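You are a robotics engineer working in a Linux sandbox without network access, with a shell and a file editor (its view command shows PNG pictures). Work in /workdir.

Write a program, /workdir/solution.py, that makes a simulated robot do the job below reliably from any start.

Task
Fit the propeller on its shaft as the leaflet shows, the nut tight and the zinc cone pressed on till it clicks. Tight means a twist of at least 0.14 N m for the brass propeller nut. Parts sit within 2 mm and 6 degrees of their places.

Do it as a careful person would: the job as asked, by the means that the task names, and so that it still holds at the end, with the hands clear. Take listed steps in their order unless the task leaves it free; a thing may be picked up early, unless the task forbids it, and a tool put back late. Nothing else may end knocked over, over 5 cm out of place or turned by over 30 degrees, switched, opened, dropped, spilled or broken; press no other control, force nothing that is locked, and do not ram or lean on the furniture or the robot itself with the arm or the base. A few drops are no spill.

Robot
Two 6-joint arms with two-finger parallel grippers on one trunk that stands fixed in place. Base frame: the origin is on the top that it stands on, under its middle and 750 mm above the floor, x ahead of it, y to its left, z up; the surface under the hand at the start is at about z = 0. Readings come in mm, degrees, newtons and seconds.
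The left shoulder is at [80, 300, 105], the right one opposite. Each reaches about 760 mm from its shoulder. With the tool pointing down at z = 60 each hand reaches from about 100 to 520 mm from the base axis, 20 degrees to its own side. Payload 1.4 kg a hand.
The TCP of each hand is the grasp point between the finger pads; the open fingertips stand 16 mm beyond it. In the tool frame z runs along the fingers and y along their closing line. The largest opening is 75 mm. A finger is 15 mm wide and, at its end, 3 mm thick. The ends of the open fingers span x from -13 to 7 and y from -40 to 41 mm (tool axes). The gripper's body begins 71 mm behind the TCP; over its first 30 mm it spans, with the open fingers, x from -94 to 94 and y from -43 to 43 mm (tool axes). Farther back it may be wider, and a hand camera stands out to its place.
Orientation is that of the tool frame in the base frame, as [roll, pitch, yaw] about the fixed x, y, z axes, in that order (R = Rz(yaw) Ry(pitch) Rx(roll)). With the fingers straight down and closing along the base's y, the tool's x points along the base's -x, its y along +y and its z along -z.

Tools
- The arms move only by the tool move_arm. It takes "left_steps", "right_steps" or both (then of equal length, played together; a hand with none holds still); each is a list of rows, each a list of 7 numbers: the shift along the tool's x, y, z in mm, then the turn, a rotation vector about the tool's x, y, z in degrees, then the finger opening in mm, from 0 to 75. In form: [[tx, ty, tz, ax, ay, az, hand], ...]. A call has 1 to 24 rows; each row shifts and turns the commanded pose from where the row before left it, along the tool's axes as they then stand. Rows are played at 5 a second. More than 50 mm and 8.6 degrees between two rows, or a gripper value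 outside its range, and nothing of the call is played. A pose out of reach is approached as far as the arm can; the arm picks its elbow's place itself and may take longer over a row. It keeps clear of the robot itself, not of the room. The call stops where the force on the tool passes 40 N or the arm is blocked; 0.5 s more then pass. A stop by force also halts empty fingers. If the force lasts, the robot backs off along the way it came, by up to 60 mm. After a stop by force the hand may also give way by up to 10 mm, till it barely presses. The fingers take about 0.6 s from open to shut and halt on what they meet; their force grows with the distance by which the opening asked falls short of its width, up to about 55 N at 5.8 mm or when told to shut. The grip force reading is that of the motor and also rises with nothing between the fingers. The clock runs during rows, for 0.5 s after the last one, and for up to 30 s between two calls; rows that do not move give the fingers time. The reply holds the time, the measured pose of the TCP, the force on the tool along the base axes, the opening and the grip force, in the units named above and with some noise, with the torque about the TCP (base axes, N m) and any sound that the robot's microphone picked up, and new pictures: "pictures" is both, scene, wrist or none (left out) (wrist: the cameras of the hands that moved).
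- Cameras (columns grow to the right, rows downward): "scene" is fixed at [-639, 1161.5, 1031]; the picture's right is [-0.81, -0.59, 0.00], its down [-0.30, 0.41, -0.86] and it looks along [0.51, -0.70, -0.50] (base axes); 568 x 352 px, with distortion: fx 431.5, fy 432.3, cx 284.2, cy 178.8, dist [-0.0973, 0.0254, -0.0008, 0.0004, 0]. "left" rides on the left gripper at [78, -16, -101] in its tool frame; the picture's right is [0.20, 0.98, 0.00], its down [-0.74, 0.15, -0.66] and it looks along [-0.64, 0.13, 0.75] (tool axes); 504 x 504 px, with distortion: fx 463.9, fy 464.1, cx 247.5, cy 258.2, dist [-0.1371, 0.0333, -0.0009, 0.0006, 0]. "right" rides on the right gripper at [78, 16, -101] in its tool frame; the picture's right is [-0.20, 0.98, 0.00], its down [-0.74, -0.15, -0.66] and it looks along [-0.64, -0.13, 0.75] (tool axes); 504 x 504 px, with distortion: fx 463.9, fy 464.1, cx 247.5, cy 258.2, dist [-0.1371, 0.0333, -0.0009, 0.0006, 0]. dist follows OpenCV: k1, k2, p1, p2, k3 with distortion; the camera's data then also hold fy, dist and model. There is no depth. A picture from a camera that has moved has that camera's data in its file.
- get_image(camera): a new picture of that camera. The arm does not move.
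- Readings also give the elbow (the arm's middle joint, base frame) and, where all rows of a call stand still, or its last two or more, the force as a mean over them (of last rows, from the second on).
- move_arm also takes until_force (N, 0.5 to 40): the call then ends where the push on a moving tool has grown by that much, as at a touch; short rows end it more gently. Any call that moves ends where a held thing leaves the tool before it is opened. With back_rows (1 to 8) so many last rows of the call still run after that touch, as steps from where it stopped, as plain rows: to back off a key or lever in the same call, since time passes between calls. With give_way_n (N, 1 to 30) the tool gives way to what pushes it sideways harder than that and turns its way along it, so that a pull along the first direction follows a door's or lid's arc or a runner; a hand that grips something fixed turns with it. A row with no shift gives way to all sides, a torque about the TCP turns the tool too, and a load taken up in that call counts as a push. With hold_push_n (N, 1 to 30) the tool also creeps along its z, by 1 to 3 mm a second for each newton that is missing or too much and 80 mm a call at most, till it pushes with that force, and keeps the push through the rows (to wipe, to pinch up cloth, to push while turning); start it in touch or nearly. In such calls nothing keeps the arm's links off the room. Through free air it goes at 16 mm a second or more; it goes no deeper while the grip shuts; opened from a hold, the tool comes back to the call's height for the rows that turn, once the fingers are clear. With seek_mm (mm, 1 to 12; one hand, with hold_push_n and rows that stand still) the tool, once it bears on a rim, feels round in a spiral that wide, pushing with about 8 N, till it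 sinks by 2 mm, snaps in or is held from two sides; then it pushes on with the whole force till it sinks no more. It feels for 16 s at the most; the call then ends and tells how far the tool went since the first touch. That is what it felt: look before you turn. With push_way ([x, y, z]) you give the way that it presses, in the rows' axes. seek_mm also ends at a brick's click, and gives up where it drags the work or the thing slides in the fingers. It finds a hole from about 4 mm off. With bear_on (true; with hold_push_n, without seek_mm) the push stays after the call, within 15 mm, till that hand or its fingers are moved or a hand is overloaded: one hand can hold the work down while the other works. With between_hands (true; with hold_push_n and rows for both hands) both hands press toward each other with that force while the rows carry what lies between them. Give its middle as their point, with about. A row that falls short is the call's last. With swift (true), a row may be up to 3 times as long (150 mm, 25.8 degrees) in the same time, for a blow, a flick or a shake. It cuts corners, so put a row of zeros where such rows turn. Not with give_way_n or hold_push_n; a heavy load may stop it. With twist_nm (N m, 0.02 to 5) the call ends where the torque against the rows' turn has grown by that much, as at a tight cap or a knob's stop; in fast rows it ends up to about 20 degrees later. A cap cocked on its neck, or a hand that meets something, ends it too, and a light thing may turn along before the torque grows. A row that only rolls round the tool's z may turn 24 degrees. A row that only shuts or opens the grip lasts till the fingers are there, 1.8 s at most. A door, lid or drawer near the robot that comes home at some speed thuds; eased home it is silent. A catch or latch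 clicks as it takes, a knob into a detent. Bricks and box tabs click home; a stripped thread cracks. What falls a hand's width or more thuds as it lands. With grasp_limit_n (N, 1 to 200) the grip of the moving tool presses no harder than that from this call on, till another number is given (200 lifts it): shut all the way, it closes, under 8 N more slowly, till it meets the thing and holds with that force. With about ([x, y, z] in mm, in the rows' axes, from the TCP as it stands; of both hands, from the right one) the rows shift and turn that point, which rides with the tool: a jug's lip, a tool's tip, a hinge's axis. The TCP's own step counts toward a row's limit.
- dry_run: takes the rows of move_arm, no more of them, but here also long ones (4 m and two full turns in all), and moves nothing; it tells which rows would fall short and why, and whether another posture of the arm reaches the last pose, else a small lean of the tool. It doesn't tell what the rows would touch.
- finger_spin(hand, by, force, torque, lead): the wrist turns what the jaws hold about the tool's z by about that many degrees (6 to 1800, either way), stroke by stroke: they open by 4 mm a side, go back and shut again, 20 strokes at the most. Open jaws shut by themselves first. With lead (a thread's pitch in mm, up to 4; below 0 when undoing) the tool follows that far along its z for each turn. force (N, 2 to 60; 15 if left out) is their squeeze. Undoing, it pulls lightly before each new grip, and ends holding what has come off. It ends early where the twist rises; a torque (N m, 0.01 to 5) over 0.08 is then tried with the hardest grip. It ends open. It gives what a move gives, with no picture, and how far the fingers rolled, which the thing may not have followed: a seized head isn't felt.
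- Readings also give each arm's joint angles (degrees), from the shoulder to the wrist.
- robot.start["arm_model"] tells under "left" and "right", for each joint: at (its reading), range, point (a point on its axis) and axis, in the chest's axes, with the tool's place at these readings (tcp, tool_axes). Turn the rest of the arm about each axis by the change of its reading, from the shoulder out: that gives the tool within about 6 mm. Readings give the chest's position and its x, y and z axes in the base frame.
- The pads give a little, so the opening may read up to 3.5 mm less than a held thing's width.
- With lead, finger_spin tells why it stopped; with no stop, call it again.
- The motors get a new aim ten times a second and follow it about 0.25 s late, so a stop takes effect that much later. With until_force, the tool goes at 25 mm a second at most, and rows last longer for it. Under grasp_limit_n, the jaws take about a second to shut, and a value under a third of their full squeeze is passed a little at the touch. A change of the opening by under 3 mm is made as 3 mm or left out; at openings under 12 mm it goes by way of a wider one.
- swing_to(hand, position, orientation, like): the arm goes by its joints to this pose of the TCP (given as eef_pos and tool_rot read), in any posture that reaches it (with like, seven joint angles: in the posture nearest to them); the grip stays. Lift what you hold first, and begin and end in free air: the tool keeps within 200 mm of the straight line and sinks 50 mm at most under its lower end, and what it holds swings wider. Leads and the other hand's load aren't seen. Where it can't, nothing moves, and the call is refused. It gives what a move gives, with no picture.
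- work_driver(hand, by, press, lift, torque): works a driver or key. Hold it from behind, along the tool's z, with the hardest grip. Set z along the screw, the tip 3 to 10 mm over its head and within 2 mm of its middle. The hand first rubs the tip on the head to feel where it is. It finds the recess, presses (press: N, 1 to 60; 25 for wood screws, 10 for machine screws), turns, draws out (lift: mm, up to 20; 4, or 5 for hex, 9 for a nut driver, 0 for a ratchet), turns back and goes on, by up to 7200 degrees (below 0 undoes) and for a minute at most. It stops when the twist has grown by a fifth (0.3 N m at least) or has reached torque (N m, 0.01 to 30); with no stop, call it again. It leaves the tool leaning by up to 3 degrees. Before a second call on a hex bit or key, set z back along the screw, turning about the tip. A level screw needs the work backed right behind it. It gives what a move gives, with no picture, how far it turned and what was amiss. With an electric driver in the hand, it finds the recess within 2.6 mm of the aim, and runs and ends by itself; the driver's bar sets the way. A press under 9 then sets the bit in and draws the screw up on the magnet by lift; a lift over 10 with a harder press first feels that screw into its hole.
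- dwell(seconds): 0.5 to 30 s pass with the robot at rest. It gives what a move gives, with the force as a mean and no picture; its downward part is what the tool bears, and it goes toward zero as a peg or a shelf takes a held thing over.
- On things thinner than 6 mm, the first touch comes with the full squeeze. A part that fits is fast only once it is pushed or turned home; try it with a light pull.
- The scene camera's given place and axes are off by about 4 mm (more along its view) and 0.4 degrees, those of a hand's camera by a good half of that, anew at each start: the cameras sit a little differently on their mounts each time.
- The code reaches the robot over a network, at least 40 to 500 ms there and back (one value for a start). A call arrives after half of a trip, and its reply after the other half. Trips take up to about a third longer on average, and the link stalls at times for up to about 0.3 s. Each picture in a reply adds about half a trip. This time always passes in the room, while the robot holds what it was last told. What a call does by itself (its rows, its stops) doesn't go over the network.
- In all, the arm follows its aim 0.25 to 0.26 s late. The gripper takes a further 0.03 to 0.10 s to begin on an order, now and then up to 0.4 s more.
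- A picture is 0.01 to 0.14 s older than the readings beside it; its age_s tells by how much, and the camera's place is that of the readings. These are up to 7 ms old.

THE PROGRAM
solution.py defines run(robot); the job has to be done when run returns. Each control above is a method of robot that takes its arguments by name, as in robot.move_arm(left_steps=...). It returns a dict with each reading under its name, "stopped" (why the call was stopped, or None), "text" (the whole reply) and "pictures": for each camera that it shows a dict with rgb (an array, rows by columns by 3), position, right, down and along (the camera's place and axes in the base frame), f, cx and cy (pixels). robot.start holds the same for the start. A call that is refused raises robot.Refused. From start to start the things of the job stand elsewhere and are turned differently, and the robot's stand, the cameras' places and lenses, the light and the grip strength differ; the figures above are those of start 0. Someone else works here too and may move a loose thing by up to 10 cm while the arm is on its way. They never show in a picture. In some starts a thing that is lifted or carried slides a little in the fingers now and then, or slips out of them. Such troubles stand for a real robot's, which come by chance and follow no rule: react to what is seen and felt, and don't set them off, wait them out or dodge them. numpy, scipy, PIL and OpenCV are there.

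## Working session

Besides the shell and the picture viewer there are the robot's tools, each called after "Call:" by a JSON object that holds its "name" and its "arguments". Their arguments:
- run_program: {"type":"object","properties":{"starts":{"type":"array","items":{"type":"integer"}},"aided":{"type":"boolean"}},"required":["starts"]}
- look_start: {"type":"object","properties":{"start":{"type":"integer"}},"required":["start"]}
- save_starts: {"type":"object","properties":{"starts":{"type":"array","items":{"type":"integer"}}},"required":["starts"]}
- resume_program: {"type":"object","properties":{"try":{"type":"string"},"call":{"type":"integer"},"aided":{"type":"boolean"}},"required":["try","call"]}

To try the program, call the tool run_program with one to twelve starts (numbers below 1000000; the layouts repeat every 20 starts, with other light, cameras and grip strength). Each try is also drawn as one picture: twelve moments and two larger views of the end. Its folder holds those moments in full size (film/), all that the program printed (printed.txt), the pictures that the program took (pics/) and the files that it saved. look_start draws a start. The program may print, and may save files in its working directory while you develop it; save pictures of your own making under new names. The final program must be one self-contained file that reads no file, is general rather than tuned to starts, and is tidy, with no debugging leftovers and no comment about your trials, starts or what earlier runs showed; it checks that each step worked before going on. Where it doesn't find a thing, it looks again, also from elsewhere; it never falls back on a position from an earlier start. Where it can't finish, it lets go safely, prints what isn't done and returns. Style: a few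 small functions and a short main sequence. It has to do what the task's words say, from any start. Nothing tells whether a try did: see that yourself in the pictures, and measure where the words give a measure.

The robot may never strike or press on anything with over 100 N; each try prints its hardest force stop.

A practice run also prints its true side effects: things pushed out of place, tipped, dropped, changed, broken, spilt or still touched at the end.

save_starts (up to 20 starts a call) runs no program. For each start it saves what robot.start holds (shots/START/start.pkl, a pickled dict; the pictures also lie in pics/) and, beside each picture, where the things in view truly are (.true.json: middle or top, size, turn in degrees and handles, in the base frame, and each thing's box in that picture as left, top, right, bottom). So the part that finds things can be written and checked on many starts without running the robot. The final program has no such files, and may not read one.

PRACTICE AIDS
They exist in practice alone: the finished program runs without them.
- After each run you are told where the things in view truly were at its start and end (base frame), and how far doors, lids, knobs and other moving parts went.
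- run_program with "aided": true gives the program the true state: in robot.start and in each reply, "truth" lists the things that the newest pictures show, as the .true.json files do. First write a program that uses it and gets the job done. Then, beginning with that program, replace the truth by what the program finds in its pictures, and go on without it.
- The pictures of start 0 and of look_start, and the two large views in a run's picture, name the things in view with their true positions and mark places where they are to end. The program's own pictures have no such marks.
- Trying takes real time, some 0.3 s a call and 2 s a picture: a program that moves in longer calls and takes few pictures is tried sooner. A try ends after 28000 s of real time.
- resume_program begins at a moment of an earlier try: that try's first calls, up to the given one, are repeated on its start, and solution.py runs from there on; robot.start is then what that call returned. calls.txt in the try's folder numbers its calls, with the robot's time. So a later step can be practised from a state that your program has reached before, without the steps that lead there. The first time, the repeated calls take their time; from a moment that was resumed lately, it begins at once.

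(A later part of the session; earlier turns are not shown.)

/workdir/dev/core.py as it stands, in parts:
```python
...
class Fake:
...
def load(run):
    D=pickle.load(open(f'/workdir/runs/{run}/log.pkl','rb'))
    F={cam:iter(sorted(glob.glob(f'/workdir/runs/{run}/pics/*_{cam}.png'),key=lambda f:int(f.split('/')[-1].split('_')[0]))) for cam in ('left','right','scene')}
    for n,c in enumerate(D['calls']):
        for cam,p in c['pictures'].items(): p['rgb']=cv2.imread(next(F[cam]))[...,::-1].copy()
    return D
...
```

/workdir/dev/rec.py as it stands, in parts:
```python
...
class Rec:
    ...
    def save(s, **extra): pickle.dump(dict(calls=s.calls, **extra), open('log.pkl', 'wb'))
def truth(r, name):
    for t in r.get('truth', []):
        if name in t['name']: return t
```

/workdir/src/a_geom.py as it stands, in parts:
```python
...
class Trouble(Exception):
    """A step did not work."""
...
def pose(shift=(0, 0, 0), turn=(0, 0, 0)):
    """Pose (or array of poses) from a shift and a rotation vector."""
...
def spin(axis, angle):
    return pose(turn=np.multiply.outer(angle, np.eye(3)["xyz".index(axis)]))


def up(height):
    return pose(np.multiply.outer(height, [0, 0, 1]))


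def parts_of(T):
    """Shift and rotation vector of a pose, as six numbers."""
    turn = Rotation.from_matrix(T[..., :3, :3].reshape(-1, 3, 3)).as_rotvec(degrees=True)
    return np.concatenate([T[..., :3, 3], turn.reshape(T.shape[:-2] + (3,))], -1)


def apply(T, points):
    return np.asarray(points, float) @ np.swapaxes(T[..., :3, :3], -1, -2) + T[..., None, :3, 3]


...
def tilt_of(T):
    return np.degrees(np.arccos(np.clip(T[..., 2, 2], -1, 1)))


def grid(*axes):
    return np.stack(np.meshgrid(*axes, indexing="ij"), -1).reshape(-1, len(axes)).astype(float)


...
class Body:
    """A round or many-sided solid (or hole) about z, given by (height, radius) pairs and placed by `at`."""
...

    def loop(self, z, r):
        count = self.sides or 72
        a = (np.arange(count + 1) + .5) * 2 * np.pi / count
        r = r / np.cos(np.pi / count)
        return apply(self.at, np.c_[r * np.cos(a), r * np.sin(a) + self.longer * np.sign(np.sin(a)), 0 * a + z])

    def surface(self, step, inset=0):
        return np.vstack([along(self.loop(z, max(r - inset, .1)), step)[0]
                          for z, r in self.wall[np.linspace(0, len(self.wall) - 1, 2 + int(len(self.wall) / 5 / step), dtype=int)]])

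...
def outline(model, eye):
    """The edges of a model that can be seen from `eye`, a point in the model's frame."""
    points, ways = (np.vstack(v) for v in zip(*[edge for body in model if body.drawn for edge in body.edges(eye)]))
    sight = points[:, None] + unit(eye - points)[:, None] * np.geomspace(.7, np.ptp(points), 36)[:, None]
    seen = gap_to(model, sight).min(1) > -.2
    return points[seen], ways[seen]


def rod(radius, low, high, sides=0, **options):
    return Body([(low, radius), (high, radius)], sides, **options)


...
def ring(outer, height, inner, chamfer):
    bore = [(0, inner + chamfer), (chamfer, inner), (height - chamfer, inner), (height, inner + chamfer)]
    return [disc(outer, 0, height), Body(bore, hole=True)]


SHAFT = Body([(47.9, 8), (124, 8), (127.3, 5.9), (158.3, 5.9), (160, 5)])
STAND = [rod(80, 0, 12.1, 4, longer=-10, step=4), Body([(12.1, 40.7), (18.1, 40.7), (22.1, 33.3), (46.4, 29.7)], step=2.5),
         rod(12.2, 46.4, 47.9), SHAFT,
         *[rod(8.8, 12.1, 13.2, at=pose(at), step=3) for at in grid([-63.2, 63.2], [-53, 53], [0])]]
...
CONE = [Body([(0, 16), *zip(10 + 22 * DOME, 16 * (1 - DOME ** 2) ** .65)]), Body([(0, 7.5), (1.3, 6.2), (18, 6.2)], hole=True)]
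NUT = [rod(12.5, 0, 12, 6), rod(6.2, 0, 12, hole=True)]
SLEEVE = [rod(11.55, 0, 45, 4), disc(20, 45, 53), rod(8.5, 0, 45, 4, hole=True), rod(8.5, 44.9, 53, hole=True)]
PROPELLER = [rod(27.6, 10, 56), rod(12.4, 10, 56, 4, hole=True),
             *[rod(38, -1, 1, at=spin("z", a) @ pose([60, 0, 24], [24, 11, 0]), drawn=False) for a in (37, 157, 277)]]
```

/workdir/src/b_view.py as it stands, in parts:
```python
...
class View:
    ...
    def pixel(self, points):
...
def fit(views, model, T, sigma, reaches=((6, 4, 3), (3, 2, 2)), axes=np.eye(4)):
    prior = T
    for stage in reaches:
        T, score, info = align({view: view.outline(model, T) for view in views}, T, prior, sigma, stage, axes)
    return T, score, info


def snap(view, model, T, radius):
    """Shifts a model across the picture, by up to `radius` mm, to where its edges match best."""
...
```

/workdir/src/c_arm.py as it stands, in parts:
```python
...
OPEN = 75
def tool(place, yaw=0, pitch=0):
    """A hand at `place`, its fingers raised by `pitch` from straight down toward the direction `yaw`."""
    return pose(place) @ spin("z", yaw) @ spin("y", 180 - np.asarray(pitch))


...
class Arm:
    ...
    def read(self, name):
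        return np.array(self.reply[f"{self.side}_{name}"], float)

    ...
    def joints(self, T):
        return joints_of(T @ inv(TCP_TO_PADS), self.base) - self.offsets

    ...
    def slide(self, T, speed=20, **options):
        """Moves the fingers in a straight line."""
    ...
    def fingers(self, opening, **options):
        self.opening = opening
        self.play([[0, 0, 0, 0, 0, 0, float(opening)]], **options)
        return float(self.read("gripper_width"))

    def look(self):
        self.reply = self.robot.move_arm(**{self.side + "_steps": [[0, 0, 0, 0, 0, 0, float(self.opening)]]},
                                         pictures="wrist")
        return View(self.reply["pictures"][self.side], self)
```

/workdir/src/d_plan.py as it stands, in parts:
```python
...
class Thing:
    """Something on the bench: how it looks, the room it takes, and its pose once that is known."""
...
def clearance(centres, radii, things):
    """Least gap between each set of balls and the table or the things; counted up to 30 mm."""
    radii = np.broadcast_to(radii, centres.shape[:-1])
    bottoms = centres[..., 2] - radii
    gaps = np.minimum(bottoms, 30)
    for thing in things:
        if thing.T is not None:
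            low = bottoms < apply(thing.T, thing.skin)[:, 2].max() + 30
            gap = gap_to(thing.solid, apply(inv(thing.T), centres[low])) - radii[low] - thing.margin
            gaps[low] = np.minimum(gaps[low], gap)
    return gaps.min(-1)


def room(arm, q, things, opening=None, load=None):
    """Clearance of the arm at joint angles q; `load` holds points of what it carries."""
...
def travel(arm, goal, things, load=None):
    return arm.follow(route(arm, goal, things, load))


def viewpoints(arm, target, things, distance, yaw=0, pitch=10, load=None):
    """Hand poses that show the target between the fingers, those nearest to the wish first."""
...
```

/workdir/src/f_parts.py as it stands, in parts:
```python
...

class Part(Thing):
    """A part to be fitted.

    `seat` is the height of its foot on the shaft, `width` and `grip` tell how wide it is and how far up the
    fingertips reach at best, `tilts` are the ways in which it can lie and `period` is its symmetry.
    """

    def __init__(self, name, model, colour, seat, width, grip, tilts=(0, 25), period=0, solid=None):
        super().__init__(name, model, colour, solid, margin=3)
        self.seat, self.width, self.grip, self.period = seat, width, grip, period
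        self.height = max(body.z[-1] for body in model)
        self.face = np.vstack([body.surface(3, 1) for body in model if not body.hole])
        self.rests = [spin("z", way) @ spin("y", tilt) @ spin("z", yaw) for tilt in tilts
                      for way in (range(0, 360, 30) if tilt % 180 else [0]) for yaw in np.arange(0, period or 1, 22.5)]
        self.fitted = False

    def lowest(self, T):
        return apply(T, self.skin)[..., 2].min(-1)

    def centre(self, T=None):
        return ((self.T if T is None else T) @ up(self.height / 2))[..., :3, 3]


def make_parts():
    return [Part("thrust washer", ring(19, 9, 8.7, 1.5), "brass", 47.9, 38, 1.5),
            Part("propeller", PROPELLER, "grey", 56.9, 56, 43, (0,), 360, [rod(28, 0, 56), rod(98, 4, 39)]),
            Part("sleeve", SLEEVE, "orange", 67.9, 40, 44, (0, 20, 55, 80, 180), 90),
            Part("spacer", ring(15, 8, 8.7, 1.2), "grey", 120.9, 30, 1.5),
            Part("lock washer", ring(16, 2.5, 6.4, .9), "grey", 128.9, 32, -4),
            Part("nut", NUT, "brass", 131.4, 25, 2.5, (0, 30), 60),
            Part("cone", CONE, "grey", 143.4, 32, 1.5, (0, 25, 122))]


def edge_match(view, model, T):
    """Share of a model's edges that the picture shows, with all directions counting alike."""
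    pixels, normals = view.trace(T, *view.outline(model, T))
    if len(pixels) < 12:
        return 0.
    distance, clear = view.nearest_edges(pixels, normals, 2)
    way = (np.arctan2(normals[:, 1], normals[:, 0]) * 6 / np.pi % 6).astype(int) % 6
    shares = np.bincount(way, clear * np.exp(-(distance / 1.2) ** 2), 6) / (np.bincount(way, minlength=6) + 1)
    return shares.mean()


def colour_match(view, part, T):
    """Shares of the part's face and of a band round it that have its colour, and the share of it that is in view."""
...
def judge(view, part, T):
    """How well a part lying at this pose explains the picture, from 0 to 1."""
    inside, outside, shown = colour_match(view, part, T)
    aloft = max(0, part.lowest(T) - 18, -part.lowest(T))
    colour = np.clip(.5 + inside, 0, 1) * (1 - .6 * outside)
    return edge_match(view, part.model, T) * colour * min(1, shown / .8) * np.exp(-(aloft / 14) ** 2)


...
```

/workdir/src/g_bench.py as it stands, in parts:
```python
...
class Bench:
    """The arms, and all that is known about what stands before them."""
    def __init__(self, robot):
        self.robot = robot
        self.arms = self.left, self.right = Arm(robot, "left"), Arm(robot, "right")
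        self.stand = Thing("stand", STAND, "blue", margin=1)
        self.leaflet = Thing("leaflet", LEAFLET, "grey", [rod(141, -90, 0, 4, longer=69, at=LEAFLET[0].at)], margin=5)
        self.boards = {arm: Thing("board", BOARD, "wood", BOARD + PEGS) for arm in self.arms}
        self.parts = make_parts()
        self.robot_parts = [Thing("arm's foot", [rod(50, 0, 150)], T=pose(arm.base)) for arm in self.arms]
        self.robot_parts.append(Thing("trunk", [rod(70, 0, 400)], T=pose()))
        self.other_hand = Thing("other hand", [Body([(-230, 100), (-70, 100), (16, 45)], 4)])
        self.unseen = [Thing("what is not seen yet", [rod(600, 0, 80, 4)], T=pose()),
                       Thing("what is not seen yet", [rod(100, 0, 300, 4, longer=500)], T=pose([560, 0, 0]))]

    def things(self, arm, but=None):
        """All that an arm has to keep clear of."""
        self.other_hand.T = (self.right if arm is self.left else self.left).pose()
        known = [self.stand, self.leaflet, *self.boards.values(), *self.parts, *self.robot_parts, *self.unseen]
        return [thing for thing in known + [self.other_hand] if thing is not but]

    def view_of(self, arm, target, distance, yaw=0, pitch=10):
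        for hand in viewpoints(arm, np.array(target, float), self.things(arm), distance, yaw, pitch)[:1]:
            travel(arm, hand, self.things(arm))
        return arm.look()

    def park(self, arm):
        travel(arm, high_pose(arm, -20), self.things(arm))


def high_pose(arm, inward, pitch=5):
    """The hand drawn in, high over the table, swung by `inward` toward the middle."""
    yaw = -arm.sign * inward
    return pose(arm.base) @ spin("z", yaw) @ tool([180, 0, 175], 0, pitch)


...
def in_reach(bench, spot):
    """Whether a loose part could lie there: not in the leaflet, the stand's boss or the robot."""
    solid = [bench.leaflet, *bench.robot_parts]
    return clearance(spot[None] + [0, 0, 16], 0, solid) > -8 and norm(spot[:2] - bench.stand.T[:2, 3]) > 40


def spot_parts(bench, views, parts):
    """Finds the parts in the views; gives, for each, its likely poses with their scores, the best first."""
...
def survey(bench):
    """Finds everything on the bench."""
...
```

```bash
cd /workdir && python3 - <<'E'
p='src/d_plan.py'; s=open(p).read()
s=s.replace('''    """Least gap between each set of balls and the table or the things; counted up to 30 mm."""''','''    """Least gap between each set of balls and the things; counted up to 30 mm."""''')
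s=s.replace("gaps = np.minimum(bottoms, 30)","gaps = np.full(bottoms.shape, 30.)")
open(p,'w').write(s)
p='src/f_parts.py'; s=open(p).read()
a=s.index('class Part'); b=s.index('def edge_match')
s=s[:a]+'''class Part(Thing):
    """A part to be fitted.

    `seat` is the height of its foot on the shaft. It is `width` wide where it is best pinched: at the height `grip`,
    with the fingers raised by `pitch`. `tilts` are the ways in which it can lie and `period` is its symmetry.
    """

    def __init__(self, name, model, colour, seat, width, grip, pitch=30, tilts=(0, 25), period=0, solid=None):
        super().__init__(name, model, colour, solid, margin=3)
        self.seat, self.width, self.grip, self.pitch, self.period = seat, width, grip, pitch, period
        self.height = max(body.z[-1] for body in model)
        self.face = np.vstack([body.surface(3, 1) for body in model if not body.hole])
        self.rests = [spin("z", way) @ spin("y", tilt) @ spin("z", yaw) for tilt in tilts
                      for way in (range(0, 360, 30) if tilt % 180 else [0]) for yaw in np.arange(0, period or 1, 22.5)]
        self.fitted = False

    def lowest(self, T):
        return apply(T, self.skin)[..., 2].min(-1)

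    def centre(self, T=None):
        return ((self.T if T is None else T) @ up(self.height / 2))[..., :3, 3]


def make_parts():
    return [Part("thrust washer", ring(19, 9, 8.7, 1.5), "brass", 47.9, 38, 8, 40),
            Part("propeller", PROPELLER, "grey", 56.9, 56, 50, 30, (0,), 360, [rod(28, 0, 56), rod(98, 4, 39)]),
            Part("sleeve", SLEEVE, "orange", 67.9, 40, 52.5, 35, (0, 20, 55, 80, 180), 90),
            Part("spacer", ring(15, 8, 8.7, 1.2), "grey", 120.9, 30, 7.5),
            Part("lock washer", ring(16, 2.5, 6.4, .9), "grey", 128.9, 32, 2.5),
            Part("nut", NUT, "brass", 131.4, 25, 9, 30, (0, 30), 60),
            Part("cone", CONE, "grey", 143.4, 32, 8, 30, (0, 25, 122))]


'''+s[b:]
s+='''

def track(view, part, T, spread=6):
    """Where the part is, if it still lies about as at T; else None."""
    fits = [fit([view], part.model, guess, (spread, spread, spread, 5, 5, 8))[0]
            for guess in (T, snap(view, part.model, T, 2 * spread)[0])]
    T, score = max([(T, judge(view, part, T)) for T in fits], key=lambda f: f[1])
    log('   track', part.name, part.centre(T), 'tilt %.0f score %.2f' % (tilt_of(T), score))  #DEV
    note(view, part.model, T)  #DEV
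    return T if score > .35 else None
'''
open(p,'w').write(s)
p='src/g_bench.py'; s=open(p).read()
s=s.replace('''        self.parts = make_parts()
''','''        self.table = Thing("table", [rod(1000, -99, 0, 4)], T=pose())
        self.supports = [self.table, *self.boards.values()]
        self.lid = Thing("what loose parts may reach up to", [rod(1000, -99, 55, 4)], T=pose())
        self.parts = make_parts()
''')
s=s.replace("known = [self.stand, self.leaflet, *self.boards.values(), *self.parts,","known = [self.stand, self.leaflet, *self.supports, *self.parts,")
s=s.replace('''        for hand in viewpoints(arm, np.array(target, float), self.things(arm), distance, yaw, pitch)[:1]:
            travel(arm, hand, self.things(arm))
''','''        things = self.things(arm) + [self.lid]
        for hand in viewpoints(arm, np.array(target, float), things, distance, yaw, pitch)[:1]:
            travel(arm, hand, things)
''')
s=s.replace("travel(arm, high_pose(arm, -20), self.things(arm))","travel(arm, high_pose(arm, -20), self.things(arm) + [self.lid])")
s=s.replace('''    solid = [bench.leaflet, *bench.robot_parts]''','''    solid = [bench.leaflet, *bench.robot_parts]''')
open(p,'w').write(s)
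E
cat > src/h_take.py <<'E'


# ---------------------------------------------------------------- taking a part

PINCH = np.array([.5, 0, 12])
SLACK = 16


def holds(part, pitches):
    """Hand poses in a part's frame, and how poor each is."""
    yaw, pitch, higher = grid(np.arange(0, 360, 60 if part.period == 60 else 10), pitches, [0, 2]).T
    hands = up(part.grip + higher) @ tool([0, 0, 0], yaw, pitch) @ pose(-PINCH)
    return hands, np.abs(pitch - part.pitch) / 12 + higher / 2


def strain(arm, hands, lift):
    """How awkward it is to reach these poses and to rise from them; infinite where the arm can't."""
    spare = np.minimum(arm.spare(hands), arm.spare(up(lift) @ hands))
    twist = np.nan_to_num(np.abs(arm.joints(hands)[..., 4:]) @ [1 / 40, 1 / 80])
    return np.where(spare > 2, 5 / np.maximum(spare, 2) + twist, np.inf)


def crowding(bench, arm, part, hands):
    """How tight it is for the open hand at these poses and above them; infinite where it would touch."""
    others = [thing for thing in bench.things(arm, part) if thing not in bench.supports]
    q, opening = arm.joints(up([0, 10, 25, 50])[:, None] @ hands), min(part.width + SLACK, OPEN)
    gap = room(arm, q, others, opening).min(0)
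    below = room(arm, q[0], bench.supports, opening)
    return np.where((gap > 0) & (below > -1), 6 / (np.maximum(gap, 0) + 2) + np.maximum(1 - below, 0), np.inf)


def resting(bench, part):
    """The part's pose, set down on what bears it."""
    gap = clearance(apply(part.T, part.skin), 0, bench.supports)
    return up(-np.clip(gap, -8, 8)) @ part.T


def plan(bench, arm, part, goals, lift, pitches):
    """The best hold on the part as it lies that also serves at one of the goals; None if there is none."""
    ways, cost = holds(part, pitches)
    hands = resting(bench, part) @ ways
    cost += strain(arm, hands, 70)
    ways, hands, cost = (v[np.isfinite(cost)] for v in (ways, hands, cost))
    if len(ways):
        cost += strain(arm, goals @ ways[:, None], lift).min(1) + crowding(bench, arm, part, hands)
        if np.isfinite(cost.min()):
            log('   plan', part.name, 'cost %.1f' % cost.min(), 'pitch %.0f' % (180 - tilt_of(ways[cost.argmin()])), 'q', arm.joints(hands[cost.argmin()]))  #DEV
            return ways[cost.argmin()]


def levelled(part, T):
    """A pose that is nearly upright, made so."""
    if tilt_of(T) > 10:
        return T
    return pose(part.centre(T)) @ spin("z", np.degrees(np.arctan2(T[1, 0], T[0, 0]))) @ up(-part.height / 2)


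def locate(bench, arm, part):
    """Has a close look at a part; where it is not, looks for it there and then all over the board."""
    board = bench.boards[arm].T[:3, 3]
    aims = iter(board + grid([50, -70, 170], [0, -130, 130], [0]))
    for _ in range(14):
        if part.T is None:
            view = bench.view_of(arm, next(aims, board), 300, 0, -5)
        else:
            view = bench.view_of(arm, part.centre(), 240, 0, 0)
            part.T = track(view, part, part.T, 10)
        seen = part.T is not None
        update_parts(bench, view)
        if seen and part.T is not None:
            part.T = levelled(part, part.T)
            return
    raise Trouble(f"the {part.name} was not found")


def update_parts(bench, view):
    """Takes note of the loose parts in a view, and forgets those that are no longer where they were."""
    loose = [part for part in bench.parts if not part.fitted]
    for part in loose:
        if part.T is not None and colour_match(view, part, part.T)[2] > .9:
            part.T = track(view, part, part.T)
    lost = [part for part in loose if part.T is None]
    for part, poses in spot_parts(bench, [view], lost).items():
        for T, score in poses[::-1]:
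            if score > .33 and all(norm(part.centre(T) - other.centre()) > 20 for other in loose if other not in lost):
                part.T = T


def in_hand(view, part, hold, spread=3):
    """The hand's pose in the frame of the part that it holds, and how well the picture bears that out."""
    hand = view.arm.hand(view.q)
    T = hand @ inv(hold)
    across = T @ spin("z", np.degrees(np.arctan2(-hold[0, 1], hold[1, 1])))
    fits = [fit([view], part.model, T @ up(part.grip) @ inv(T) @ across @ spin("y", tilt) @ inv(across) @ T @ up(-part.grip),
                (spread, 1, spread, 1.5, 6, 3), axes=across)[0] for tilt in (0, -10, 10)]
    T, score = max([(T, edge_match(view, part.model, T)) for T in fits], key=lambda f: f[1])
    log('   in hand', part.name, parts_of(inv(across) @ T @ hold @ inv(hand) @ across), 'score %.2f' % score)  #DEV
    note(view, part.model, T)  #DEV
    return inv(T) @ hand, score


def rise(bench, arm, load=None):
    """Lifts the hand, and what it carries, straight up over all that lies about."""
    points = np.vstack([PINCH + [0, 0, 4], *([] if load is None else [load])])
    height = 75 - apply(arm.pose(), points)[:, 2].min()
    if height > 0:
        arm.slide(up(height) @ arm.pose(), 15)


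def pick(bench, arm, part, hold):
    """Picks the part up by that hold; gives the hold that came of it."""
    over = part.T @ hold
    travel(arm, up(max(80 - over[2, 3], 30)) @ over, bench.things(arm) + [bench.lid])
    arm.opening = min(part.width + SLACK, OPEN)
    for height in (35, 12):
        arm.slide(up(height) @ part.T @ hold)
        part.T = track(arm.look(), part, part.T, 4)
        if part.T is None:
            raise Trouble(f"the {part.name} has moved")
        part.T = levelled(part, part.T)
    arm.slide(part.T @ hold, 5, until_force=12)
    log('   at grasp, miss', (part.T @ hold)[:3, 3] - arm.pose()[:3, 3])  #DEV
    hold = inv(part.T) @ arm.pose()
    width = arm.fingers(0)
    if abs(width - part.width + 1.5) > 3:
        raise Trouble(f"the {part.name} was not gripped")
    rise(bench, arm, apply(inv(hold), part.skin))
    return in_hand(arm.look(), part, hold)[0]
E
cat > src/i_fit.py <<'E'


# ---------------------------------------------------------------- putting a part on the shaft

TIP = SHAFT.z[-1]


def seats(bench, part):
    """The poses in which a part may sit on the shaft."""
    yaws = np.arange(0, 360, 10.)
    if part.name == "sleeve":
        yaws = parts_of(inv(bench.stand.T) @ bench.parts[1].T)[5] + np.arange(0, 360, 90)
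    return bench.stand.T @ up(part.seat) @ spin("z", yaws)


def stack_model(bench):
    """The stand with the parts that are on it, in the stand's frame."""
    model = list(STAND)
    for part in bench.parts:
        if part.fitted:
            model += [body.moved(inv(bench.stand.T) @ part.T) for body in part.model]
    return model + [SHAFT]


def see_shaft(bench, view, T):
    """Where the stand appears to be in a view, going by the top of the shaft."""
    model, high = stack_model(bench), up(TIP - 15)
    model = [body.moved(inv(high)) for body in model]
    guess = snap(view, model, T @ high, 6)[0]
    T, score, info = fit([view], model, guess, (3, 3, 3, .4, .4, .4), ((4, 3), (3, 2, 2)))
    log('   shaft', (T @ inv(high))[:3, 3] - bench.stand.T[:3, 3], 'score %.2f' % score, 'sd', np.sqrt(np.diag(inv(info)))[:3] * 10)  #DEV
    note(view, model, T)  #DEV
    return T @ inv(high)


def aim(bench, arm, part, hold):
    """Brings the part to just over the shaft's tip; gives the hold and the pose of the seat as seen from there."""
    lift = TIP + 20 - part.seat
    goals = seats(bench, part)
    seat = goals[strain(arm, goals @ hold, lift).argmin()]
    travel(arm, up(lift) @ seat @ hold, bench.things(arm, part) + [bench.lid], apply(inv(hold), part.skin))
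    stand, seat = bench.stand.T, inv(bench.stand.T) @ seat
    for gap in (8, 5, 5, 5, 5):
        view = arm.look()
        hold, score = in_hand(view, part, hold)
        stand = see_shaft(bench, view, stand)
        goal = stand @ seat @ up(TIP + gap - part.seat)
        error = parts_of(inv(goal) @ arm.pose() @ inv(hold))
        log('   aim error', error, 'true', true_offset(arm.reply, part))  #DEV
        if norm(error[:2]) < .5 and abs(error[2]) < 2 and norm(error[3:]) < 2:
            break
        arm.slide(goal @ hold, 8)
    return hold, stand @ seat


def lower(bench, arm, part, hold, seat):
    heights = np.arange(TIP - part.seat, -2, -1.)
    free = room(arm, arm.joints(up(heights) @ bench.stand.T @ inv(bench.stand.T) @ seat @ hold), [bench.stand]) > -1
    depth = heights[np.cumprod(free) > 0][-1]
    log('   lower to', depth)  #DEV
    arm.slide(up(depth) @ seat @ hold, 5, until_force=10)
    log('   height', (arm.pose() @ inv(hold))[2, 3] - seat[2, 3], 'true', true_offset(arm.reply, part))  #DEV


def let_go(bench, arm, part):
    arm.fingers(min(part.width + SLACK, OPEN))
    hand = arm.pose()
    arm.slide(up(max(TIP + 20 - hand[2, 3], 30)) @ hand)
    arm.opening = OPEN


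def fit_part(bench, part):
    arm = bench.left if part.name == "propeller" else bench.right
    locate(bench, arm, part)
    hold = plan(bench, arm, part, seats(bench, part), TIP + 20 - part.seat, np.arange(20, 51, 5))
    hold = pick(bench, arm, part, hold)
    hold, seat = aim(bench, arm, part, hold)
    lower(bench, arm, part, hold, seat)
    let_go(bench, arm, part)
    part.T, part.fitted = pose(bench.stand.T[:3, 3] - seat[:3, 3] + [0, 0, part.seat]) @ seat, True
    view = bench.view_of(arm, bench.stand.T[:3, 3] + [0, 0, part.seat + part.height], 240, 0, 10)
    T = track(view, part, part.T, 3)
    log('   seated', true_offset(arm.reply, part))  #DEV
    if T is not None:
        part.T = part.T @ spin("z", parts_of(inv(part.T) @ T)[5])
E
python3 - <<'E'
p='/workdir/src/a_geom.py'; s=open(p).read()
s=s.replace('''    def loop(self, z, r):''','''    def moved(self, T):
        return Body(np.c_[self.z, self.r], self.sides, self.hole, T @ self.at, self.longer, self.step, self.drawn)

    def loop(self, z, r):''')
open(p,'w').write(s)
E
cat >> dev/rec.py <<'E'
KEY={'thrust washer':'thrust','sleeve':'sleeve','spacer':'spacer','lock washer':'lock w','nut':'propeller nut','cone':'cone','propeller':'white prop'}
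NOTES=[]; TRUE={}
def note(view, model, T):
    if view.arm is not None: NOTES.append((id(view), view, view.pixel(apply(T, view.outline(model, T)[0])), view.arm.robot.n if hasattr(view.arm.robot,'n') else 0))
def true_offset(r, part):
    t = truth(r, KEY[part.name]); s = truth(r, 'shaft stand')
    if s: TRUE['stand'] = s
    s = TRUE.get('stand')
    if t and s: return f"{np.array(t['centre']) - [*s['centre'][:2], part.height / 2]} tilt {t['tilt']} yaw {t['yaw']}"
def save_notes():
    out = {}
    for i, view, px, n in NOTES: out.setdefault(i, [n, view.arm.side, []])[2].append(px.astype(np.float32))
    return list(out.values())
def state_of(bench):
    return dict(n=bench.robot.n, arms=[(a.offsets, a.mount, a.cast, a.opening) for a in bench.arms], poses=[t.T for t in (bench.stand, bench.leaflet, *bench.boards.values(), *bench.parts)], fitted=[p.fitted for p in bench.parts])
def restore(robot, st):
    global find_mount, colour_cast
    find_mount = lambda *a: None; colour_cast = lambda *a: None
    robot.start = dict(robot.start); robot.start['pictures'] = {'left': {'rgb': 0}, 'right': {'rgb': 0}}
    bench = Bench(robot); bench.unseen = []
    for a, v in zip(bench.arms, st['arms']): a.offsets, a.mount, a.cast, a.opening = v
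    for t, T in zip((bench.stand, bench.leaflet, *bench.boards.values(), *bench.parts), st['poses']): t.T = T
    for p, f in zip(bench.parts, st['fitted']): p.fitted = f
    return bench
E
cat > dev/x_a.py <<'E'
def run(robot):
    robot = Rec(robot); states = []
    try:
        bench = Bench(robot); survey(bench); states.append(state_of(bench))
        for part in bench.parts[:5]:
            log('==', part.name)
            if part.name == 'propeller': bench.park(bench.right)
            if part.name == 'sleeve': bench.park(bench.left)
            fit_part(bench, part); states.append(state_of(bench))
    except Exception:
        import traceback; log(traceback.format_exc())
    finally:
        robot.save(states=states, notes=save_notes())
E
./build.sh dev/rec.py dev/x_a.py
cat > dev/u8.py <<'E'
exec(open('/workdir/dev/core.py').read())
def log(*a): print(*a)
def note(*a): pass
KEY={'thrust washer':'thrust','sleeve':'sleeve','spacer':'spacer','lock washer':'lock w','nut':'propeller nut','cone':'cone','propeller':'white prop'}
D=load('010_start2'); b=Bench(Fake(D['calls'][0])); b.unseen=[]
for a in b.arms: a.offsets=D['offsets'][a.side]; a.reply=D['calls'][-1]
P=D['poses']; print(P.keys())
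L=list(P.values())
for t,T in zip((b.stand,b.leaflet,*b.boards.values(),*b.parts),L): t.T=T
for p in b.parts:
    arm=b.left if p.name=='propeller' else b.right
    p.T=levelled(p,p.T); t=time.time()
    h=plan(b,arm,p,seats(b,p),TIP+20-p.seat,np.arange(20,51,5)); print(p.name,h is not None,time.time()-t)
E
python3 dev/u8.py
```

```text
1140 solution.py
dict_keys(['stand0', 'leaflet1', 'board2', 'board3', 'thrust washer4', 'propeller5', 'sleeve6', 'spacer7', 'lock washer8', 'nut9', 'cone10', "arm's foot11", "arm's foot12", 'trunk13', 'other hand14'])
   plan thrust washer cost 1.3 pitch 40 q [ 28.65 -28.1  154.63  12.67  -3.12  -3.69]
thrust washer True 0.26947879791259766
   plan propeller cost 0.9 pitch 30 q [-17.06 -26.38 140.12  38.69   1.73   2.24]
propeller True 0.12835216522216797
   plan sleeve cost 3.4 pitch 35 q [ 71.46 -50.83 148.14  54.61  21.27  35.17]
sleeve True 0.10498261451721191
   plan spacer cost 1.7 pitch 30 q [ 13.9  -36.12 153.42  33.93   9.79  18.54]
spacer True 0.17993521690368652
   plan lock washer cost 1.5 pitch 30 q [ 34.03 -34.94 152.09  33.92   9.35  17.69]
lock washer True 0.21407508850097656
   plan nut cost 1.3 pitch 30 q [ -8.79 -24.63 147.7   29.24  12.28  23.47]
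nut True 0.03409385681152344
   plan cone cost 1.7 pitch 30 q [  4.36 -17.09 143.9   22.41   0.14   1.13]
cone True 0.22369146347045898
```

Call:
{"name": "run_program", "arguments": {"starts": [2], "aided": true}}

```text
start 2: the program ran to its end; ended at 260 s after 143 calls; force stops 0; side effects: prop spacer is still touched; picture: runs/011_start2/film.png
truly, at the start (base frame, mm): propeller shaft stand middle [203.0, -18.0, 80.0], turned -112.0 degrees; brass thrust washer middle [284.0, -173.0, 14.0], turned 11.0 degrees; white propeller middle [270.0, 219.0, 37.0], turned -90.0 degrees; orange drive sleeve middle [150.0, -169.0, 36.0], turned 59.0 degrees; steel spacer middle [254.0, -271.0, 13.0], turned 158.0 degrees; dark lock washer middle [232.0, -202.0, 18.0], turned -90.0 degrees; brass propeller nut middle [283.0, -353.0, 15.0], turned -128.0 degrees; zinc nose cone middle [319.0, -278.0, 25.0], turned -48.0 degrees; hardware board middle [262.0, -272.0, 11.0], turned -90.0 degrees; propeller board middle [266.0, 228.0, 11.0], turned -90.0 degrees; propeller leaflet middle [533.0, 62.0, 133.0], turned -92.0 degrees
truly, at the end (base frame, mm): propeller shaft stand middle [203.0, -18.0, 80.0], turned -112.0 degrees; brass thrust washer middle [203.0, -18.0, 55.0], turned 33.0 degrees; white propeller middle [365.0, -62.0, 28.0], turned -91.0 degrees; orange drive sleeve middle [203.0, -19.0, 86.0], turned 144.0 degrees; steel spacer middle [202.0, -19.0, 161.0], turned -125.0 degrees; dark lock washer middle [232.0, -202.0, 18.0], turned -90.0 degrees; brass propeller nut middle [283.0, -353.0, 15.0], turned -128.0 degrees; zinc nose cone middle [319.0, -278.0, 25.0], turned -48.0 degrees; propeller board middle [265.0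, 228.0, 11.0], turned -90.0 degrees; hardware board middle [262.0, -273.0, 11.0], turned -90.0 degrees; propeller leaflet middle [536.0, 62.0, 133.0], turned -92.0 degrees
```

```bash
cd /workdir && sed -n '/== thrust/,$p' runs/011_start2/log.txt | grep -v "pictures" | cut -c1-200 | sed 's/ -> / /; s/{} //' | head -150
```

```text
== thrust washer
  #43 t100.7 r n7 d[ 49.5 150.6  45.3  -0.2   1.2 -43.5] w75 [227.8, -187.4, 106.6] F [0.6, 1.1, 0.4] M [0.02, 0.01, -0.02] w 75.0 g 0.1   
   track thrust washer [ 283.7 -181.3   12.8] tilt 2 score 0.73
   track thrust washer [ 283.7 -181.3   12.7] tilt 2 score 0.72
   track spacer [ 251.8 -279.6   13.1] tilt 3 score 0.67
   track lock washer [ 230.8 -209.8   20.3] tilt 1 score 0.75
   track cone [ 317.2 -287.8   25.3] tilt 2 score 0.74
   plan thrust washer cost 1.2 pitch 40 q [ 25.8 -27.2 154.2  12.8  -8.6 -10.3]
  #45 t106.0 r n14 d[  3.5   3.2 -36.2   1.8 -37.  -17. ] w75 [279.2, -174.2, 84.1] F [-0.3, -0.2, -0.6] M [-0.03, -0.02, 0.04] w 75.0 g 0.0   
  #46 t107.5 r n1 d[13.1 -0.4 14.9 -0.4  0.1  0.1] w54 [279.8, -174.3, 64.7] F [0.0, 0.3, 1.4] M [-0.03, 0.02, 0.0] w 53.9 g 0.0   
   track thrust washer [ 283.5 -181.7   11.6] tilt 1 score 0.62
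  #48 t110.0 r n2 d[16.4 -0.5 18.3 -0.2 -0.1 -0.7] w54 [280.2, -175.4, 40.4] F [-1.1, 0.9, -0.6] M [-0.03, 0.04, 0.01] w 53.9 g 0.0   
   track thrust washer [ 283.8 -181.1   11.6] tilt 1 score 0.59
  #50 t112.6 r n3 d[ 7.3  1.1  9.8 -0.2 -0.1 -0.2] w54 {'until_force': 12} [280.3, -174.2, 28.0] F [-0.1, 1.2, 0.7] M [0.0, 0.02, -0.08] w 53.9 g 0.0   
   at grasp, miss [-0. -0.  0.]
  #51 t114.7 r n1 d[0. 0. 0. 0. 0. 0.] w0 [280.8, -173.2, 28.5] F [-0.5, 0.2, 0.0] M [-0.02, 0.0, 0.02] w 36.7 g 57.9   
  #52 t116.6 r n5 d[-43.7   0.  -51.2  -0.   -0.   -0. ] w0 [278.4, -174.4, 93.1] F [-0.1, 0.5, -2.4] M [0.02, -0.02, 0.04] w 36.7 g 58.1   
   in hand thrust washer [-2.2 -0.  -0.2  0.   0.9  0.1] score 0.64
  #54 t120.8 r n10 d[-118.6  159.2   -0.2  -17.8    1.   -12.2] w0 [202.1, -18.9, 201.4] F [-0.1, -0.6, -2.6] M [0.01, -0.03, -0.02] w 36.7 g 58.2   
   in hand thrust washer [-0.1 -0.  -0.   0.2  0.1  0.1] score 0.66
   shaft [-0.1 -0.4 -0.2] score 0.68 sd [3.9 1.2 2.5]
   aim error [ 0.8 -0.4 12.5  0.4  0.1  0.7] true [  0.    1.  179.5] tilt 1 yaw 32.0
  #56 t123.3 r n2 d[ 8.  -0.8  9.6  0.2 -0.2  0.7] w0 [202.4, -19.7, 188.3] F [0.1, -0.6, -0.3] M [-0.02, 0.02, 0.03] w 36.7 g 58.3   
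   in hand thrust washer [-0.   0.1 -0.   0.1  0.1  0.2] score 0.64
   shaft [ 0.5  0.2 -0.4] score 0.61 sd [4.2 1.3 2.6]
   aim error [ 1.5  1.2  2.4  0.4 -0.6  0. ] true [  0.    0.  166.5] tilt 0 yaw 31.0
  #58 t125.7 r n1 d[ 0.3 -0.1  3.   0.1 -0.7 -0. ] w0 [203.6, -17.6, 186.7] F [-0.9, -0.8, -0.3] M [-0.04, 0.03, 0.02] w 36.7 g 58.2   
   in hand thrust washer [ 0.  -0.   0.  -0.1 -0.   0.2] score 0.66
   shaft [ 0.3  0.2 -0.1] score 0.60 sd [4.4 1.3 2.8]
   aim error [-0.7 -0.8  0.5  0.2 -0.2  0.1] true [  1.    2.  164.5] tilt 1 yaw 31.0
  #60 t128.0 r n1 d[ 1.2 -0.1 -0.4  0.  -0.3  0.2] w0 [203.4, -18.4, 185.3] F [-0.6, 1.8, 0.6] M [0.0, 0.0, 0.03] w 36.7 g 57.9   
   in hand thrust washer [-0.1  0.1  0.   0.1 -0.   0.2] score 0.64
   shaft [0.2 0.1 0.5] score 0.59 sd [4.5 1.4 2.8]
   aim error [-0.4 -0.5 -1.4 -0.1 -0.   0.2] true [  1.    2.  163.5] tilt 1 yaw 31.0
  #62 t130.3 r n1 d[-0.5 -0.1 -1.5  0.2  0.   0.1] w0 [203.2, -18.5, 186.0] F [-0.1, -0.1, -0.5] M [-0.02, -0.02, -0.01] w 36.7 g 57.8   
   in hand thrust washer [-0.  -0.   0.  -0.1  0.   0.2] score 0.65
   shaft [ 1.3  1.3 -0.2] score 0.57 sd [5.  1.5 3.1]
   aim error [ 0.4  0.2  0.2  0.  -0.2  0.4] true [  1.    2.  163.5] tilt 1 yaw 31.0
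   lower to 111.1
  #64 t132.9 r n2 d[ 2.7  0.3  5.9  0.4 -0.1  0.3] w0 {'until_force': 10} [203.4, -17.2, 181.3] F [0.0, 0.3, 1.7] M [-0.05, 0.01, 0.02] w 36.7 g 58.1   
   height 112.4794716251945 true [  3.    3.  159.5] tilt 1 yaw 30.0
  #65 t134.1 r n1 d[0. 0. 0. 0. 0. 0.] w54 [203.6, -17.3, 181.2] F [0.5, -0.1, -0.5] M [-0.01, 0.01, 0.01] w 53.9 g 0.0   
  #66 t135.3 r n2 d[-20.1  -0.1 -22.2  -0.   -0.   -0. ] w54 [204.2, -15.9, 213.1] F [0.2, -1.4, -1.5] M [0.03, 0.0, 0.01] w 53.9 g 0.0   
  #67 t137.2 r n5 d[96.1 12.1 22.4 -3.9 32.9 -4.6] w75 [161.0, -72.2, 145.1] F [0.0, 0.2, -0.1] M [-0.01, -0.05, -0.01] w 74.8 g 0.0   
   track thrust washer [209.8 -21.9  54.1] tilt 3 score 0.00
   seated [ 0.   0.  50.5] tilt 0 yaw 33.0
== propeller
  #69 t141.8 r n12 d[  74.7 -312.9  -48.    11.7    3.4   80.1] w75 [236.5, -355.0, 175.2] F [-0.3, -0.1, 1.0] M [0.0, -0.03, -0.04] w 74.8 g 0.1   
  #70 t143.9 l n6 d[   8.8 -126.3   45.     0.2    4.9   37.5] w75 [222.6, 236.9, 128.5] F [0.2, 0.3, 0.0] M [0.02, 0.01, 0.0] w 75.0 g 0.2   
   track propeller [285.3 226.   32.8] tilt 1 score 0.73
   track propeller [285.3 226.   32.8] tilt 1 score 0.73
   plan propeller cost 0.9 pitch 30 q [-16.4 -25.7 139.4  38.8   2.1   2.9]
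  #72 t147.6 l n7 d[-41.1   3.4  41.1   3.2 -30.6   2.7] w75 [276.6, 232.9, 92.3] F [1.2, -0.3, 1.4] M [0.06, -0.01, -0.02] w 75.0 g 0.1   
  #73 t149.1 l n1 d[-1.2 -1.  -4.5  0.3 -0.1 -0.3] w72 [276.0, 232.0, 96.5] F [-0.7, 0.1, -0.2] M [0.02, -0.02, 0.04] w 71.9 g 0.0   
   track propeller [285.1 225.4  33.1] tilt 1 score 0.76
  #75 t151.8 l n2 d[10.9 -0.3 19.5 -0.2  0.5 -0.3] w72 [274.0, 231.7, 74.5] F [0.7, 0.1, 0.6] M [0.01, 0.01, -0.03] w 71.9 g 0.0   
   track propeller [285.1 224.8  33.6] tilt 1 score 0.58
  #77 t154.5 l n3 d[ 4.3  1.  11.1 -0.4 -0.1 -0.2] w72 {'until_force': 12} [275.6, 230.8, 62.6] F [0.6, 0.4, 1.5] M [-0.02, 0.02, -0.01] w 71.9 g 0.1   
   at grasp, miss [-0.2  0.3  0.1]
  #78 t156.3 l n1 d[0. 0. 0. 0. 0. 0.] w0 [275.4, 230.6, 62.0] F [-1.2, 1.1, 0.9] M [-0.08, -0.06, -0.03] w 53.0 g 57.8   
  #79 t158.1 l n5 d[-31.5  -0.8 -62.5   0.   -0.    0. ] w0 [270.8, 232.6, 129.1] F [-1.6, 0.9, -5.0] M [-0.03, 0.0, 0.01] w 53.0 g 58.2   
   in hand propeller [-0.4  0.4  0.8  0.4  0.9 -0.2] score 0.58
  #81 t162.8 l n12 d[-118.2 -205.6    6.    22.8   10.4   36.9] w0 [211.2, -6.5, 236.7] F [0.5, -1.4, -2.3] M [0.01, 0.01, -0.04] w 52.8 g 57.8   
   in hand propeller [-0.1 -0.2 -0.8 -0.2  0.1 -1.7] score 0.59
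   shaft [2.9 1.  0.7] score 0.02 sd [11.9 17.8 20.7]
   aim error [-2.4  0.  10.9  0.6  0.2 -2. ] true [-11.  -2. 179.] tilt 1 yaw -135.0
  #83 t165.4 l n2 d[ 3.3  1.3 10.6 -0.5 -0.4 -2. ] w0 [212.3, -6.8, 224.3] F [0.9, -1.3, -1.9] M [0.06, 0.06, 0.01] w 52.8 g 58.0   
   in hand propeller [-0.1  0.   0.   0.   0.  -0.1] score 0.57
   shaft [9.7 2.2 3.8] score 0.05 sd [ 9.4 17.8 17. ]
   aim error [-6.1 -5.1 -1.5  0.3  0.7  0. ] true [-11.  -2. 167.] tilt 1 yaw -133.0
  #85 t167.8 l n1 d[-3.9  6.5  0.4  0.2 -0.7 -0.1] w0 [219.9, -6.6, 225.8] F [0.1, -0.4, -2.5] M [0.02, 0.01, 0.0] w 52.8 g 57.9   
   in hand propeller [ 0. -0.  0. -0. -0.  0.] score 0.60
   shaft [16.4  3.6  7. ] score 0.04 sd [10.  19.  17.6]
   aim error [-3.7 -5.5 -3.1  0.1 -0.   0.6] true [ -3.  -2. 168.] tilt 0 yaw -132.0
  #87 t170.2 l n1 d[-3.2  6.1 -1.9  0.5 -0.   0.4] w0 [226.6, -5.4, 229.2] F [-1.5, 2.7, -5.0] M [0.0, 0.05, 0.01] w 52.8 g 56.8   
   in hand propeller [ 0.1  0.  -0.   0.  -0.   0.1] score 0.60
   shaft [17.   5.3  6.1] score 0.02 sd [10.8 18.6 19. ]
   aim error [ 1.9 -1.6  1.4 -0.1 -0.6  0. ] true [  4.  -1. 172.] tilt 1 yaw -133.0
  #89 t172.5 l n1 d[ 2.   1.   0.3  0.1  0.6 -0. ] w0 [227.4, -4.4, 228.8] F [-1.0, 2.0, -5.7] M [-0.04, 0.01, 0.01] w 52.8 g 57.1   
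   in hand propeller [-0.1  0.   0.   0.   0.  -0. ] score 0.61
   shaft [24.5  6.4 10. ] score 0.04 sd [ 9.4 18.2 17.2]
   aim error [-3.6 -6.6 -3.1 -0.2  0.  -0.2] true [  5.   0. 172.] tilt 0 yaw -133.0
  #91 t175.2 l n1 d[-2.9  6.8 -2.1 -0.3  0.1 -0.1] w0 [233.7, -2.1, 231.7] F [-0.8, 2.6, -6.4] M [-0.01, 0.01, 0.02] w 52.8 g 57.4   
   lower to -1.9000000000000057
  #92 t177.2 l n22 d[50.9  1.9 97.2  0.1 -0.2  0. ] w0 {'until_force': 10} [233.3, -1.3, 216.6] F [0.3, -1.3, 0.4] M [-0.05, 0.03, 0.01] w 52.8 g 57.4 stopped in row 6 (left hand): the force on the
   height 92.7444059468009 true [ 11.   3. 160.] tilt 1 yaw -133.0
  #93 t178.4 l n1 d[0. 0. 0. 0. 0. 0.] w72 [234.6, -0.6, 216.4] F [0.5, 0.5, -0.5] M [0.02, 0.0, 0.03] w 71.9 g 0.0   
  #94 t179.7 l n2 d[-13.9  -0.3 -26.5  -0.    0.    0. ] w72 [234.8, -0.2, 247.0] F [-0.6, 1.7, -1.4] M [-0.04, -0.02, 0.0] w 71.9 g 0.0   
  #95 t181.2 l n3 d[ 92.4 -30.7  23.    0.3  15.7   3.1] w75 [169.1, 49.0, 190.8] F [0.4, -2.1, 0.6] M [-0.02, -0.02, -0.04] w 74.8 g 0.0   
   track propeller [211.5 -15.1  80.5] tilt 0 score 0.00
   seated [162. -44.   0.] tilt 179 yaw -91.0
== sleeve
  #97 t185.9 l n13 d[105.9 337.7   1.9 -12.   10.2 -84.2] w75 [219.4, 363.6, 175.1] F [1.4, -0.2, 0.3] M [0.02, -0.02, 0.03] w 74.8 g 0.0   
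  #98 t188.9 r n11 d[126.5 178.1  34.6 -11.   -3.6 -73.1] w75 [93.9, -222.0, 126.8] F [0.8, -0.1, 1.6] M [-0.03, 0.0, 0.0] w 74.8 g 0.0   
   track sleeve [ 151.2 -174.6   36.2] tilt 2 score 0.55
   track sleeve [ 153.2 -173.5   34.8] tilt 2 score 0.66
   plan sleeve cost 3.3 pitch 35 q [ 73.6 -44.9 146.2  56.4  26.7  48.4]
  #100 t193.7 r n12 d[-22.2 -17.4  39.   27.2 -27.4  26.5] w75 [146.3, -172.0, 102.0] F [0.1, 0.1, -0.1] M [-0.02, -0.03, 0.03] w 74.8 g 0.0   
  #101 t194.7 r n1 d[-2.1  1.6 -4.  -0.6  0.6  0.1] w56 [145.6, -168.7, 105.9] F [0.2, 0.1, -0.9] M [0.05, 0.01, -0.03] w 55.9 g 0.0   
   track sleeve [ 149.7 -172.4   36.3] tilt 1 score 0.58
  #103 t197.2 r n2 d[15.   0.3 15.  -2.2  0.1 -3.7] w56 [141.5, -171.2, 86.0] F [0.0, 0.2, 1.6] M [-0.04, -0.05, -0.01] w 55.9 g 0.0   
   track sleeve [ 150.4 -172.    36.3] tilt 1 score 0.51
  #105 t199.8 r n3 d[ 5.4  1.6 11.3 -0.2 -0.3 -0.2] w56 {'until_force': 12} [141.5, -169.0, 72.5] F [0.3, 0.0, 1.1] M [0.0, 0.01, -0.02] w 55.9 g 0.0   
   at grasp, miss [1.1 0.  0.5]
  #106 t201.5 r n1 d[0. 0. 0. 0. 0. 0.] w0 [141.6, -168.6, 72.7] F [-0.8, 0.4, 0.6] M [0.01, 0.04, -0.02] w 38.5 g 58.0   
  #107 t203.3 r n5 d[-36.2  -0.  -53.9   0.    0.   -0. ] w0 [140.0, -169.2, 136.6] F [0.3, -1.0, -2.2] M [0.06, -0.03, 0.02] w 38.5 g 57.8   
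   in hand sleeve [ 3.4  0.3 -1.   0.7 -1.5 -1.3] score 0.44
  #109 t208.0 r n13 d[-192.9    9.5   -0.1  -42.     2.9  -64.2] w0 [205.0, -24.7, 247.0] F [-0.4, -1.1, -1.9] M [-0.02, 0.03, -0.03] w 38.5 g 57.4   
   in hand sleeve [-0.3  0.1  0.2  0.3 -0.  -0.6] score 0.52
   shaft [ 0.7 -2.2 -0.3] score 0.67 sd [ 9.8  4.4 10.3]
   aim error [-0.3 -2.  12.7 -0.3  0.5 -1.4] true [  1.   -4.  181.5] tilt 2 yaw 135.0
  #111 t210.6 r n2 d[ 6.   1.3 11.1 -0.6 -0.6 -1.3] w0 [204.4, -21.5, 234.1] F [0.1, 0.7, 1.1] M [-0.05, 0.02, -0.06] w 38.5 g 57.7   
   in hand sleeve [-0.1 -0.   0.  -0.1  0.  -0.1] score 0.49
   shaft [ 1.2 -2.8 -0.2] score 0.52 sd [8.9 4.1 9.4]
   aim error [ 0.7  2.   2.6  0.1  0.3 -0. ] true [ -1.   -2.  168.5] tilt 2 yaw 136.0
  #113 t213.0 r n1 d[ 3.2 -0.2  0.9  0.2 -0.1 -0.2] w0 [204.3, -23.5, 231.1] F [1.2, 1.3, 1.3] M [-0.04, 0.0, -0.04] w 38.5 g 58.0   
   in hand sleeve [ 0.4 -0.1 -0.1 -0.8 -0.9 -3.6] score 0.48
   shaft [ 1.9 -3.9 -0.8] score 0.35 sd [9.4 4.3 9.7]
   aim error [ 0.7  1.4 -0.2  0.4 -1.4 -3.5] true [ -1.   -3.  164.5] tilt 2 yaw 137.0
  #115 t215.3 r n1 d[-0.  -1.6 -0.3 -2.7  1.  -2.4] w0 [207.1, -22.5, 232.3] F [-2.1, -1.2, -1.5] M [-0.03, -0.05, -0.04] w 38.5 g 58.1   
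   in hand sleeve [-0.   0.   0.  -0.  -0.1  0. ] score 0.47
   shaft [ 2.  -3.7 -0.4] score 0.44 sd [8.8 5.  9.8]
   aim error [ 1.7  0.2  0.9  0.2 -0.7 -0. ] true [  1.   -2.  166.5] tilt 2 yaw 140.0
  #117 t217.7 r n1 d[ 0.8  0.8  0.5 -0.4  0.6  0.3] w0 [205.9, -22.2, 231.5] F [-0.5, -0.6, -1.0] M [0.03, 0.0, 0.0] w 38.5 g 58.3   
   in hand sleeve [ 0.  -0.   0.  -0.1  0.   0.2] score 0.45
   shaft [ 0.6 -3.5 -1.8] score 0.39 sd [ 9.1  5.2 10.2]
   aim error [ 1.4  0.3  1.5 -0.2 -0.2  0.5] true [  1.   -3.  165.5] tilt 3 yaw 140.0
  #119 t220.1 r n1 d[ 1.6  0.7  0.7  0.  -0.   0.6] w0 [206.0, -23.4, 231.0] F [0.8, 0.9, 0.6] M [-0.01, 0.01, -0.05] w 38.5 g 57.7   
   lower to 46.099999999999994
  #120 t223.2 r n11 d[28.2  0.7 43.5  0.1 -0.2  0.2] w0 {'until_force': 10} [205.4, -20.1, 178.8] F [1.2, 0.6, 1.4] M [0.02, 0.01, 0.01] w 38.5 g 58.0   
   height 45.6933086779231 true [  0.    0.  113.5] tilt 2 yaw 140.0
  #121 t224.4 r n1 d[0. 0. 0. 0. 0. 0.] w56 [204.6, -20.5, 178.9] F [0.4, 2.1, 0.8] M [0.0, -0.01, 0.0] w 56.5 g 0.0   
  #122 t225.6 r n2 d[-16.8   0.  -24.8   0.   -0.   -0. ] w56 [204.3, -22.4, 207.9] F [-0.9, -1.3, -1.1] M [-0.01, 0.0, 0.03] w 56.5 g 0.0   
  #123 t227.8 r n7 d[ 53.1  45.4 -17.2  15.2  16.8  38.3] w75 [156.7, -77.3, 203.4] F [0.5, 0.4, 0.7] M [-0.01, 0.03, 0.03] w 75.0 g 0.0   
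   track sleeve [210.8 -24.1  87.3] tilt 2 score 0.00
   seated [ 0.  -1.  59.5] tilt 0 yaw 144.0
== spacer
  #125 t231.6 r n9 d[ 113.6 -181.3   71.2    7.2   13.4   55.1] w75 [197.0, -269.4, 112.8] F [0.7, -0.6, 0.8] M [-0.02, -0.01, 0.07] w 75.0 g 0.0   
   track spacer [ 249.8 -279.1   12.6] tilt 0 score 0.66
   track spacer [ 250.2 -279.    12.1] tilt 0 score 0.65
   track cone [ 315.6 -286.9   24.1] tilt 3 score 0.75
   plan spacer cost 1.5 pitch 30 q [ 14.  -34.4 152.7  33.9  12.   22.8]
  #127 t235.9 r n10 d[-22.5 -34.9  19.4  10.9 -34.6  13.5] w75 [248.2, -270.6, 81.0] F [-0.3, 0.5, 1.0] M [0.02, 0.02, 0.02] w 75.0 g 0.1   
  #128 t237.4 r n1 d[ 8.2 -0.8 16.6  0.5 -0.4 -0.1] w46 [249.5, -271.3, 62.0] F [-0.3, 0.2, 1.0] M [0.0, 0.0, -0.02] w 46.0 g 0.0   
   track spacer [ 250.  -277.9   12.1] tilt 2 score 0.49
  #130 t239.8 r n2 d[11.8  1.1 19.3  1.2 -0.1  2.2] w46 [248.4, -269.9, 39.7] F [-0.3, -0.6, 1.8] M [0.0, 0.05, 0.04] w 46.0 g 0.1   
   track spacer [ 250.5 -277.5   11.6] tilt 1 score 0.54
  #132 t242.5 r n3 d[ 5.1  0.6 11.6  1.4  0.   2.6] w46 {'until_force': 12} [250.8, -270.0, 27.2] F [-4.0, -0.2, 7.1] M [-0.18, 0.11, -0.05] w 46.0 g 0.1   
   at grasp, miss [-0.9  0.6 -0.4]
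  #133 t244.2 r n1 d[0. 0. 0. 0. 0. 0.] w0 [251.1, -270.4, 27.4] F [0.5, 0.7, 2.9] M [-0.04, 0.0, 0.02] w 28.6 g 57.9   
```

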